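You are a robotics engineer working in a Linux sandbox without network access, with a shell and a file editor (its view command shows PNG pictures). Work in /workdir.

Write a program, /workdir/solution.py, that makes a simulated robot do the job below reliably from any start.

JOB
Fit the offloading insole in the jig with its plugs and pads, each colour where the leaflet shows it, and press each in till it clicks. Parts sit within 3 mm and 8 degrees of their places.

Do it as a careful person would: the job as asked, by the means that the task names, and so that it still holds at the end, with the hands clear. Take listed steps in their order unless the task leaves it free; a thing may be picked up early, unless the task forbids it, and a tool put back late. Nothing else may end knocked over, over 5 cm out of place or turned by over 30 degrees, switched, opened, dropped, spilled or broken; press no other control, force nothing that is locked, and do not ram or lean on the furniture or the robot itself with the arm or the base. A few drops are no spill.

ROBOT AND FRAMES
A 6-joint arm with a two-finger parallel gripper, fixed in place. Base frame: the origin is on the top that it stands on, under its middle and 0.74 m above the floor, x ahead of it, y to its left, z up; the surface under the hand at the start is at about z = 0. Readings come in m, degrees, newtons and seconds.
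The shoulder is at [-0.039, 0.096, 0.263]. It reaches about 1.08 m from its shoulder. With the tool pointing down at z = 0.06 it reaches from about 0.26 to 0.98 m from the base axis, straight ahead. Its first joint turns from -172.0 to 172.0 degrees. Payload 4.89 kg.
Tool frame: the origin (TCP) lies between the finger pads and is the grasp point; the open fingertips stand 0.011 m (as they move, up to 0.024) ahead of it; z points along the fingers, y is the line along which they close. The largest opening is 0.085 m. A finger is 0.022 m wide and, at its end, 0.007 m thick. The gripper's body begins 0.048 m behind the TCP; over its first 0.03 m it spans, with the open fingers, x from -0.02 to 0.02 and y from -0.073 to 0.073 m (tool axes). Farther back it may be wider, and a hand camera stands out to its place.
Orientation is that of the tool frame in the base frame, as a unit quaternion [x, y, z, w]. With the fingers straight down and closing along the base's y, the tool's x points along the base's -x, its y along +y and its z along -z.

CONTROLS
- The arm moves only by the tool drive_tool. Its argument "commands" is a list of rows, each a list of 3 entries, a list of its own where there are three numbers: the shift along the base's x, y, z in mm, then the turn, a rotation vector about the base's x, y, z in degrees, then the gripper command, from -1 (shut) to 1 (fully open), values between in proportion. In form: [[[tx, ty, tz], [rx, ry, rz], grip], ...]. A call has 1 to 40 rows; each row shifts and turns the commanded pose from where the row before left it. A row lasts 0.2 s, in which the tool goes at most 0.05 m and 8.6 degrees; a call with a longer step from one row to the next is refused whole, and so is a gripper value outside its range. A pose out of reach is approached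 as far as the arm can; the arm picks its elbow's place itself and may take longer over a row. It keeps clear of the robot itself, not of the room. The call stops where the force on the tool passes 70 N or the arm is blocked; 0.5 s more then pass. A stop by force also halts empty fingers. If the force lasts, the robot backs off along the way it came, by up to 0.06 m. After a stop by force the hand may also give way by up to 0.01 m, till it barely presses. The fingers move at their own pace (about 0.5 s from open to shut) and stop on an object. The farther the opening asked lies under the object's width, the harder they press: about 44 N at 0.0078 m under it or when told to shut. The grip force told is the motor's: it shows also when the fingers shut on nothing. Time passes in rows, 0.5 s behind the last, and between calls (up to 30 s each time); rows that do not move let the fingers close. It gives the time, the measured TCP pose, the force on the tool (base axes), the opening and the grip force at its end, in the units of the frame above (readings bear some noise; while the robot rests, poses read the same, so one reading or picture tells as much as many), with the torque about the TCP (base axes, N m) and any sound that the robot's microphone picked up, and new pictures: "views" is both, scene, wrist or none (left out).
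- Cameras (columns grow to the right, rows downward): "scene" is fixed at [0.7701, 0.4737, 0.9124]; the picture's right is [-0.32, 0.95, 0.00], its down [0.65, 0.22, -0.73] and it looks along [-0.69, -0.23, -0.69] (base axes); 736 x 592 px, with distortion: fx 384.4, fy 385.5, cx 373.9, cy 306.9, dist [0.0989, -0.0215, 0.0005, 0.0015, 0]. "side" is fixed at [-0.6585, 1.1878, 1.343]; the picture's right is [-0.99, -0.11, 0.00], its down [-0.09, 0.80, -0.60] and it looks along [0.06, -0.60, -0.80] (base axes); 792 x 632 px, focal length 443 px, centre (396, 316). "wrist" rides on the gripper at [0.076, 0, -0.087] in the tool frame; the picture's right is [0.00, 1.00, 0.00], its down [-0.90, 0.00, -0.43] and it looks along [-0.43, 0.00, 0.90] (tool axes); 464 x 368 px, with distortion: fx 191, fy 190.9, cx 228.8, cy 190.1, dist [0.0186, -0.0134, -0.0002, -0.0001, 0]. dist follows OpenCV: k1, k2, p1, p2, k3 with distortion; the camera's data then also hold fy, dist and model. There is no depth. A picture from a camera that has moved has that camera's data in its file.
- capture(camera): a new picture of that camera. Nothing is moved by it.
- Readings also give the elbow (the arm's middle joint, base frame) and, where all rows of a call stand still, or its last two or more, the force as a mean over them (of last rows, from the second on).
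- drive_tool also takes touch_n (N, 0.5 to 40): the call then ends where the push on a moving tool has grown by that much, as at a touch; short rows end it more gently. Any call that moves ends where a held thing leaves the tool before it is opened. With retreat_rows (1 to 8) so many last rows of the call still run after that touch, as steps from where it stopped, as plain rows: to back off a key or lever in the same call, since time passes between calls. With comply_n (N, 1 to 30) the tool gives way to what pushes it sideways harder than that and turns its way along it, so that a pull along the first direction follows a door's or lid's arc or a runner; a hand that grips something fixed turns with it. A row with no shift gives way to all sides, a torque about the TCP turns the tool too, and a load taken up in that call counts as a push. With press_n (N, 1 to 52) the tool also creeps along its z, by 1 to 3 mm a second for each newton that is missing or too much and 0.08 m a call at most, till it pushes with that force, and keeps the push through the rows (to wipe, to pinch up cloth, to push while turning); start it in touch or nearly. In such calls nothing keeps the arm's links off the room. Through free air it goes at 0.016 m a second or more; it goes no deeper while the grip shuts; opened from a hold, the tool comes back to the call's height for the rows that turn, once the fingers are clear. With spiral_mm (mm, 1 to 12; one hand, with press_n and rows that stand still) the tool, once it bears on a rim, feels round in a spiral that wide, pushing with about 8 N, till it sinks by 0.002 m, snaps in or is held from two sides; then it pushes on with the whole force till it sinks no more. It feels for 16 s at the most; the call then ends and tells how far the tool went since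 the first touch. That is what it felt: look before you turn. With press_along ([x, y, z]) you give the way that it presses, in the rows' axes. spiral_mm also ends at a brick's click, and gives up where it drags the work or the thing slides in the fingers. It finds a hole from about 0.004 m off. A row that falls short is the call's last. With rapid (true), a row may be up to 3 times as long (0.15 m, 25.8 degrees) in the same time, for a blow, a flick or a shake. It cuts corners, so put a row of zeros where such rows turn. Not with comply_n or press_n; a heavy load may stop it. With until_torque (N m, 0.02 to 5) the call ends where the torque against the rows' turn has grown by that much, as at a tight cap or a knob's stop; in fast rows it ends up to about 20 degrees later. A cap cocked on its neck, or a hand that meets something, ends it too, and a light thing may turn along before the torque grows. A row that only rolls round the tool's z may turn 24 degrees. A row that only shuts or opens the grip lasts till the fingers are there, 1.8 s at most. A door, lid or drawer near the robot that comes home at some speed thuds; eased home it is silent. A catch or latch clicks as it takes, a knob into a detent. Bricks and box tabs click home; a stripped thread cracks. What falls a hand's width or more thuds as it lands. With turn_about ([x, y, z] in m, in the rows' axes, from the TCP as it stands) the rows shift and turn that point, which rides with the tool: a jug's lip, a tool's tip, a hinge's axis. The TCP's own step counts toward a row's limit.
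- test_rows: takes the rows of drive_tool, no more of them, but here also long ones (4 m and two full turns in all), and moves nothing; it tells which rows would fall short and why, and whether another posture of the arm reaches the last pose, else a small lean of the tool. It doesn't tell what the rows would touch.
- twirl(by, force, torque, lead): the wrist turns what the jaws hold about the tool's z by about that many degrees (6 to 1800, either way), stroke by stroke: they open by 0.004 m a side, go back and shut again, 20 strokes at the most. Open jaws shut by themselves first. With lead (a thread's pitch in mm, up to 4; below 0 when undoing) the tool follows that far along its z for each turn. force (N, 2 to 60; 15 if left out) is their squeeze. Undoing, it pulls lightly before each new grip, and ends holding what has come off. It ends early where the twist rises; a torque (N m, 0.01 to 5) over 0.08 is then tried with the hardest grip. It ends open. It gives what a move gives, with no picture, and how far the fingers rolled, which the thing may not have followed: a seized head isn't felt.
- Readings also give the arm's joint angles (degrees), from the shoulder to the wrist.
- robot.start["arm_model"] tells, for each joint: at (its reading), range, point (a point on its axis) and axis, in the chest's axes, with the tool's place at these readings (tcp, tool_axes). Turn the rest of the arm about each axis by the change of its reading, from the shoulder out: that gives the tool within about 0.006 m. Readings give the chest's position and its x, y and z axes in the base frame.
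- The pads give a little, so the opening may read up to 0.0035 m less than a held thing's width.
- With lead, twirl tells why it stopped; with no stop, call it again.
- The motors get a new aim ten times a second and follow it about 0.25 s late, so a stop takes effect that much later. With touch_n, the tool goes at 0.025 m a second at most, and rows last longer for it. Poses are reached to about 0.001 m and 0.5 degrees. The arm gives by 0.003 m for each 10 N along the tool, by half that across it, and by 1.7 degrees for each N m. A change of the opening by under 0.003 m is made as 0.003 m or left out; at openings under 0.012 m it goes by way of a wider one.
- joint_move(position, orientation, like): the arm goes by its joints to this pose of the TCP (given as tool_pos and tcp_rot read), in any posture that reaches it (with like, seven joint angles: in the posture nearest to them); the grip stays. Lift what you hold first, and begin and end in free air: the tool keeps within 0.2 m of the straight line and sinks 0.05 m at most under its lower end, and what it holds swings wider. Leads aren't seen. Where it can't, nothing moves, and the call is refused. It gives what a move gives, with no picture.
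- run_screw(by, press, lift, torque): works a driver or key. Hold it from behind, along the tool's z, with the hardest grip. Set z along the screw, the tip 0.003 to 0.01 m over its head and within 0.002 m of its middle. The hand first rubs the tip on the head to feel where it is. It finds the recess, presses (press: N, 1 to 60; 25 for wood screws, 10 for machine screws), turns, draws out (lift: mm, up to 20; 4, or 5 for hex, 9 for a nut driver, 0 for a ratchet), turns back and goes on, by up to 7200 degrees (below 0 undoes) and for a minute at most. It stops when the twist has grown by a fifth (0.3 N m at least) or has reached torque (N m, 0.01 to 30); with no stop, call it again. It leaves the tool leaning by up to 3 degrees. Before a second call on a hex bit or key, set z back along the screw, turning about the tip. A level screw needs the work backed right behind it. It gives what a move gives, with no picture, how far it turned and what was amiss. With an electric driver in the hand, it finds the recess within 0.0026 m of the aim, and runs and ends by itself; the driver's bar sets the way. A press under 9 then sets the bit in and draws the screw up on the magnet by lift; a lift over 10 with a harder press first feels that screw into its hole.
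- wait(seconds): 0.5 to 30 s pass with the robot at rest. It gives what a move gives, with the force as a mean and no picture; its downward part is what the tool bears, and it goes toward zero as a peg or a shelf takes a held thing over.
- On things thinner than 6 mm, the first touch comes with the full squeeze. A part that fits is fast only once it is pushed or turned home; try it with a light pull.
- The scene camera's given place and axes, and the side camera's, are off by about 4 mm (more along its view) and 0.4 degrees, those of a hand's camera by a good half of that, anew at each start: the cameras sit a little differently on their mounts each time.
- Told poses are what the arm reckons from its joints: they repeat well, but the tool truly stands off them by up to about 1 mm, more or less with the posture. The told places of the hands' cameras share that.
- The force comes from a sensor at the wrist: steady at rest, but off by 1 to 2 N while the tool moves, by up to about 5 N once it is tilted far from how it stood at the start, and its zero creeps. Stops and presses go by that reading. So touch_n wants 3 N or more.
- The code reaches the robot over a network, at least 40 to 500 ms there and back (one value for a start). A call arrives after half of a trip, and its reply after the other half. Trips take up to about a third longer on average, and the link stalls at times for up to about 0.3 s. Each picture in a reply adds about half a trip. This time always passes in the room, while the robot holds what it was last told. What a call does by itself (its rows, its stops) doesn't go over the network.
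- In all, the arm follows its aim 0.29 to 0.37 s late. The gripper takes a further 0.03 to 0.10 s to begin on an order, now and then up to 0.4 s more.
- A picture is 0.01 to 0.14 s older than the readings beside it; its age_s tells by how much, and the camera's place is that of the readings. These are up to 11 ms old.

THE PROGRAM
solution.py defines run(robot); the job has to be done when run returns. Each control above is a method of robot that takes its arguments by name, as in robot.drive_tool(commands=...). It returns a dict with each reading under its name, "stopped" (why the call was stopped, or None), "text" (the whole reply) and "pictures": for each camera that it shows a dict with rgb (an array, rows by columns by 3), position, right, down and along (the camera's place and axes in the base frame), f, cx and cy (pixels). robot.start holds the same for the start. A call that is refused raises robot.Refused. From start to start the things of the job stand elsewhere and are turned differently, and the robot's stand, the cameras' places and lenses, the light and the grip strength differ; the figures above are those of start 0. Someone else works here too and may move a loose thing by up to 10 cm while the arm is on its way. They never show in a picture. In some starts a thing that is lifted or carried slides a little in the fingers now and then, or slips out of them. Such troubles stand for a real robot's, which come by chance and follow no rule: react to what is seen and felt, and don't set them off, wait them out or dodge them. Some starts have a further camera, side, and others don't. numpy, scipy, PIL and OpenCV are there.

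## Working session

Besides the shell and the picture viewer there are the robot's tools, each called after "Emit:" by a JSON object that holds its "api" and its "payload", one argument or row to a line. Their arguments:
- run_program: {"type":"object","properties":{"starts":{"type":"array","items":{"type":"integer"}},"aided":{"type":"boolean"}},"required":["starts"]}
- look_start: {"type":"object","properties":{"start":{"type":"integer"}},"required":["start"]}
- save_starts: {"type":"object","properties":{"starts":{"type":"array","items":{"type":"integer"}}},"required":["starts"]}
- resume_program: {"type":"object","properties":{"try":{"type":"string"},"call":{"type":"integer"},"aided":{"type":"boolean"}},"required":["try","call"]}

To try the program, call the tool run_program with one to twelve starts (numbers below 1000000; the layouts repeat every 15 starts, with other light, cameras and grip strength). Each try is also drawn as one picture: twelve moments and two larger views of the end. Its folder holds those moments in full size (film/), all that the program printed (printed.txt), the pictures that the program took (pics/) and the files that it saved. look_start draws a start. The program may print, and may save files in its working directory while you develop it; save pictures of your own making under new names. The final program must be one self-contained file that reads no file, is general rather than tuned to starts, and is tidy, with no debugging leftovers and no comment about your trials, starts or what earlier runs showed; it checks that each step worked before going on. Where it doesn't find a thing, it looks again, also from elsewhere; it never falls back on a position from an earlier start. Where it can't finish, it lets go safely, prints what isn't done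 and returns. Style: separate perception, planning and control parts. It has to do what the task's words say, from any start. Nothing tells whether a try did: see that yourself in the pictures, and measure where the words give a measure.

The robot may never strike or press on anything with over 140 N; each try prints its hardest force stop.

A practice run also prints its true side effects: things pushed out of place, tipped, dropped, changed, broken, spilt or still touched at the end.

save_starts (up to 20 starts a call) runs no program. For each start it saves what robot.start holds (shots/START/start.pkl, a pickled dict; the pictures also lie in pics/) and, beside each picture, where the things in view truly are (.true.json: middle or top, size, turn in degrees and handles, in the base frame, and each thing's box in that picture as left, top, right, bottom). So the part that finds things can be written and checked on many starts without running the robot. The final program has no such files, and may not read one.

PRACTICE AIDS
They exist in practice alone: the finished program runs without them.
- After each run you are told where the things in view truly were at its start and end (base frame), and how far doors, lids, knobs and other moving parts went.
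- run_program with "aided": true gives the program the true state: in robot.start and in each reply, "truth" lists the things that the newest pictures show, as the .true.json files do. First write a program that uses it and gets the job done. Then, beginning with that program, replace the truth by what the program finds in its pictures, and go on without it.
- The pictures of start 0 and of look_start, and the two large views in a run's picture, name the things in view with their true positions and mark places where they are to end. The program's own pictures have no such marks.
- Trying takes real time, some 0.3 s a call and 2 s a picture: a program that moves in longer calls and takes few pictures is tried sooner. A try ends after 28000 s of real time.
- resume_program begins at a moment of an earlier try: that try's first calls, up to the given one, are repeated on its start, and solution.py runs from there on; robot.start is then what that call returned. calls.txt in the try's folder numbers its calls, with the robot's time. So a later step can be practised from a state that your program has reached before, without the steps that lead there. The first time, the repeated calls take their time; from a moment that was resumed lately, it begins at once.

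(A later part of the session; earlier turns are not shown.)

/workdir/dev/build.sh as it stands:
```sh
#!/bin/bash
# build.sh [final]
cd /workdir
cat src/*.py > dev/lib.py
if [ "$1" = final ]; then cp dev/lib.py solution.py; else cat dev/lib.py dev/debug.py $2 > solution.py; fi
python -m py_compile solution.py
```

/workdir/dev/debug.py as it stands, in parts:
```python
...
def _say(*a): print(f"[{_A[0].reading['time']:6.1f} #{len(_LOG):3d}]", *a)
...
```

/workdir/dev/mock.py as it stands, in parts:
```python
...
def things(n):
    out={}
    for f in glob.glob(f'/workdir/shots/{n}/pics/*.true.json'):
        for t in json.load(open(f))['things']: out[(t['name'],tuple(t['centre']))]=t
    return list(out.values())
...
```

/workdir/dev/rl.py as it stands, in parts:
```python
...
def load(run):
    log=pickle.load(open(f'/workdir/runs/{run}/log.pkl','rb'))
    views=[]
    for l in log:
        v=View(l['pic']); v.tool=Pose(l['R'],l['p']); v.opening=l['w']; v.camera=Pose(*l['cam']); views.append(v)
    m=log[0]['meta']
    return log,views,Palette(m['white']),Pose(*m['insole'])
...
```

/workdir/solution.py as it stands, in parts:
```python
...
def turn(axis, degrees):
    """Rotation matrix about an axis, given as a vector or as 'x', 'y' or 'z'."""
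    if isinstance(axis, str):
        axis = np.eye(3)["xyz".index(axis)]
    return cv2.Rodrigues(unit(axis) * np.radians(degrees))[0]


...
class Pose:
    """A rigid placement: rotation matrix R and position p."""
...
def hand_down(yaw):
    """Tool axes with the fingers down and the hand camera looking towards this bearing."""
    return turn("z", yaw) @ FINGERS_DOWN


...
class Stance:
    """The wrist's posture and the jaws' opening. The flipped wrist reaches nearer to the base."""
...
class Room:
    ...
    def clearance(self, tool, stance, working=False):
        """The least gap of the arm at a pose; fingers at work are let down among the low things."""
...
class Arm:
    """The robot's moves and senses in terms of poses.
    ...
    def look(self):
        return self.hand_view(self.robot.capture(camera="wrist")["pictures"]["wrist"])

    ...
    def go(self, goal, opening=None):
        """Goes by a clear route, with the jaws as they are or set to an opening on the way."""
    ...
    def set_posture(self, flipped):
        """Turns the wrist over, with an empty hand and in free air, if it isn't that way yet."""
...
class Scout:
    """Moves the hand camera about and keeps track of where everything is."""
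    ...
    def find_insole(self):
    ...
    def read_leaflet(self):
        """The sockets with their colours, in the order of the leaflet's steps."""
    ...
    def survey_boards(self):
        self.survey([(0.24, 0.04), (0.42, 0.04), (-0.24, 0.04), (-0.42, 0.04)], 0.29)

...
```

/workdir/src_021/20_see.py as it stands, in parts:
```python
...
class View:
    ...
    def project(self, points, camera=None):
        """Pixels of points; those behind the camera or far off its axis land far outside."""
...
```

View /workdir/runs/021_start114/film.png

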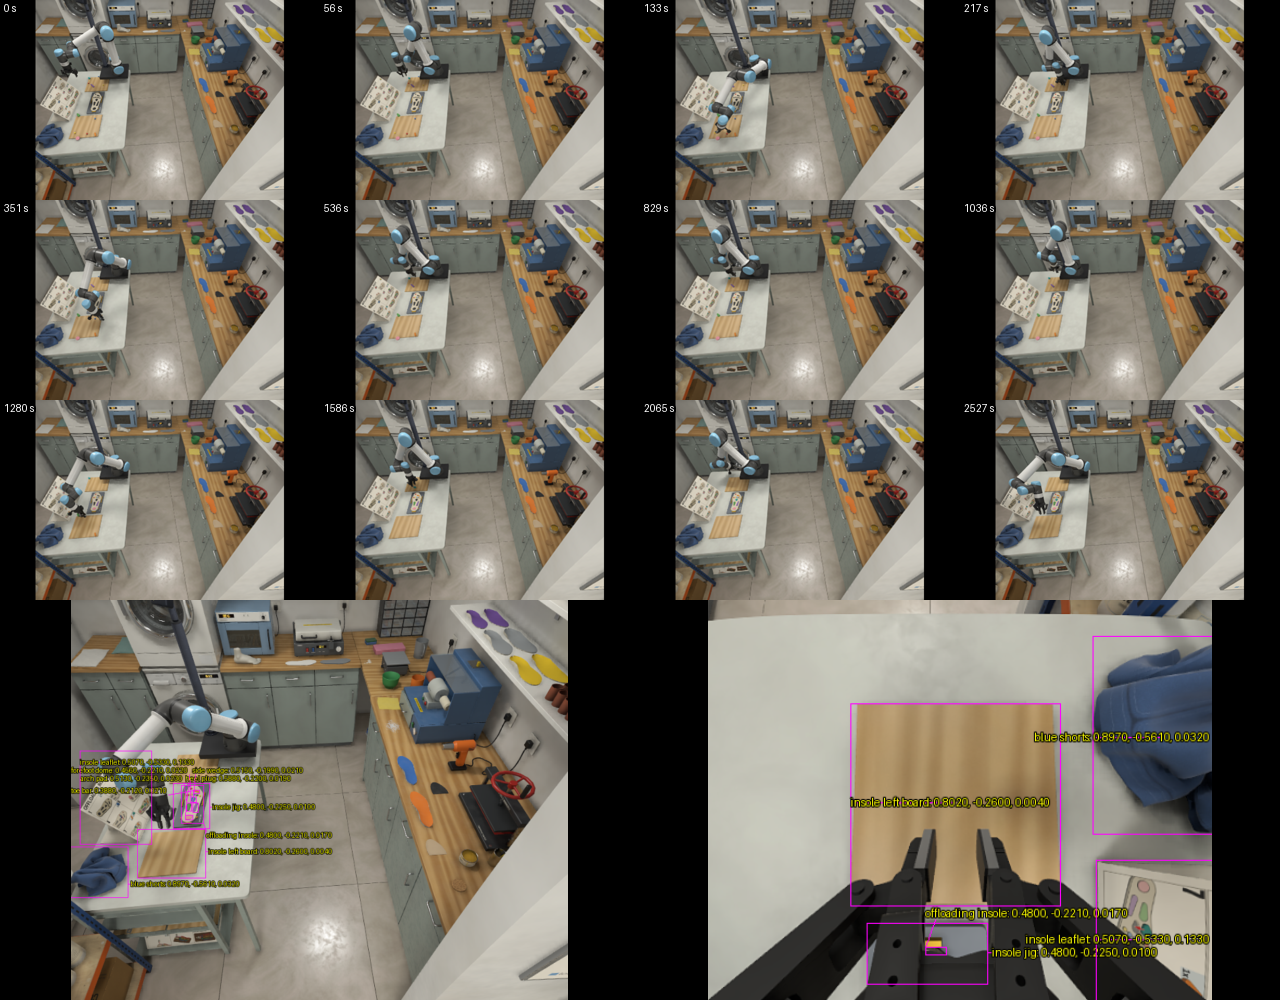

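```bash
cd /workdir && python3 - <<'E'
import glob,cv2,numpy as np,json,os
fs=sorted(glob.glob('/workdir/runs/021_start114/pics/*wrist*.png'),key=lambda f:int(os.path.basename(f)[:-10]))
sel=[]
for f in fs:
    i=int(os.path.basename(f)[:-10])
    j=json.load(open(f.replace('.png','.json')))
    p=np.array(j['position']);a=np.array(j['along']);d=np.array(j['down']); s=a-0.4*d; q=p+s*(0.01-p[2])/s[2]
    if 270<i<420: print(i, np.round(q[:2],2), round(p[2],2), end=' | ')
    if q[0]<0.07 and i<420: sel.append((i,f))
ims=[]
for i,f in sel[:12]:
    im=cv2.imread(f); cv2.putText(im,str(i),(5,20),0,0.7,(0,0,255),2); ims.append(im)
cv2.imwrite('/workdir/pics/v.png',np.vstack([np.hstack(ims[k:k+4]) for k in (0,4,8)]))
E
```

```text
273 [ 0.78 -0.16] 0.11 | 277 [ 0.66 -0.19] 0.11 | 280 [ 0.72 -0.18] 0.06 | 283 [ 0.72 -0.2 ] 0.06 | 290 [ 0.79 -0.17] 0.15 | 294 [ 0.48 -0.22] 0.15 | 313 [ 0.02 -0.28] 0.19 | 316 [ 0.04 -0.34] 0.14 | 319 [ 0.08 -0.25] 0.13 | 324 [ 0.03 -0.32] 0.06 | 328 [ 0.01 -0.28] 0.19 | 331 [ 0.01 -0.21] 0.17 | 336 [ 0.04 -0.29] 0.14 | 339 [-0.05 -0.27] 0.11 | 342 [-0.01 -0.29] 0.15 | 345 [ 0.04 -0.28] 0.13 | 349 [-0.05 -0.27] 0.11 | 352 [-0.   -0.29] 0.15 | 355 [ 0.04 -0.28] 0.13 | 358 [ 0.   -0.36] 0.27 | 362 [ 0.01 -0.3 ] 0.16 | 365 [-0.04 -0.29] 0.16 | 368 [ 0.05 -0.28] 0.13 | 371 [-0.03 -0.28] 0.11 | 374 [-0.04 -0.28] 0.15 | 378 [ 0.01 -0.21] 0.16 | 381 [ 0.01 -0.29] 0.11 | 384 [-0.04 -0.28] 0.15 | 387 [ 0.   -0.35] 0.27 | 390 [ 0.01 -0.3 ] 0.16 | 394 [-0.04 -0.28] 0.16 | 397 [ 0.06 -0.31] 0.18 | 400 [-0.04 -0.28] 0.11 | 403 [-0.04 -0.28] 0.15 | 408 [ 0.05 -0.28] 0.13 | 411 [-0.03 -0.28] 0.11 | 414 [-0.04 -0.28] 0.15 | 417 [ 0.   -0.35] 0.27 | 
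```

View /workdir/pics/v.png

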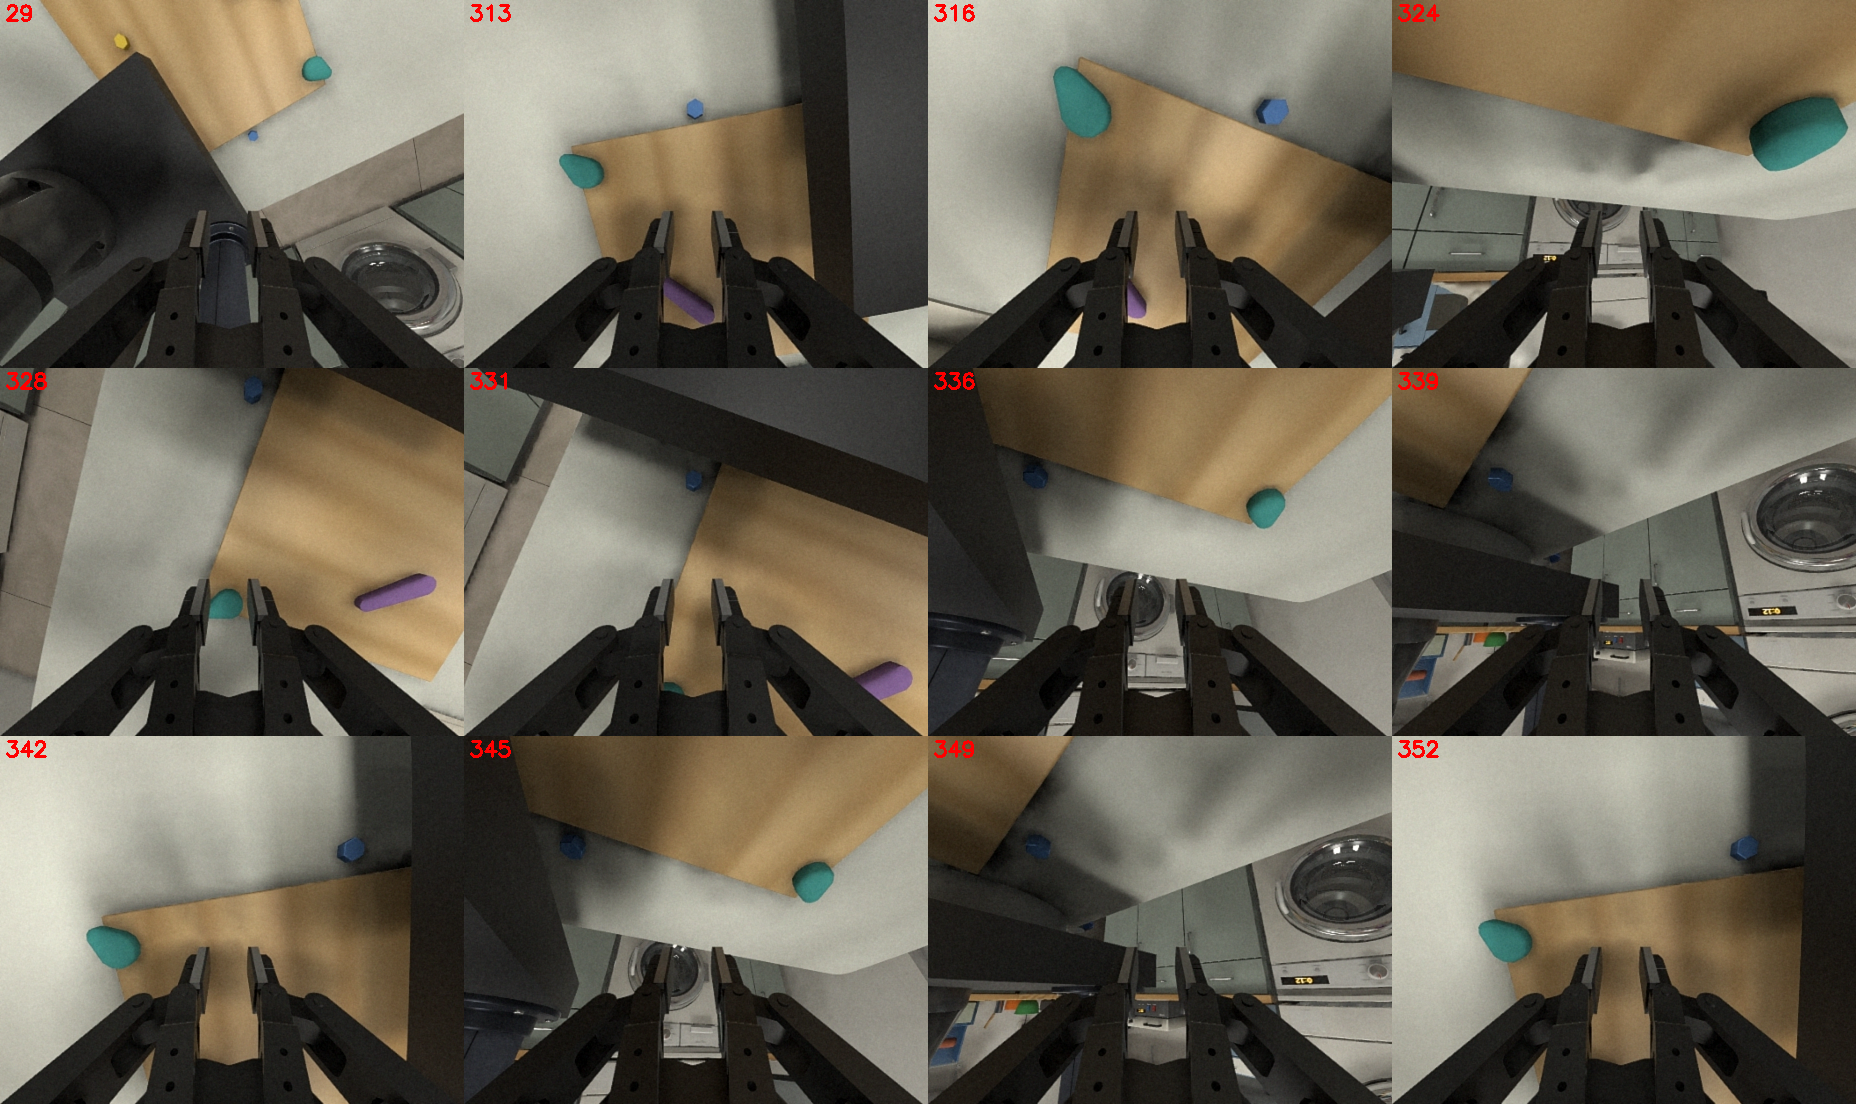

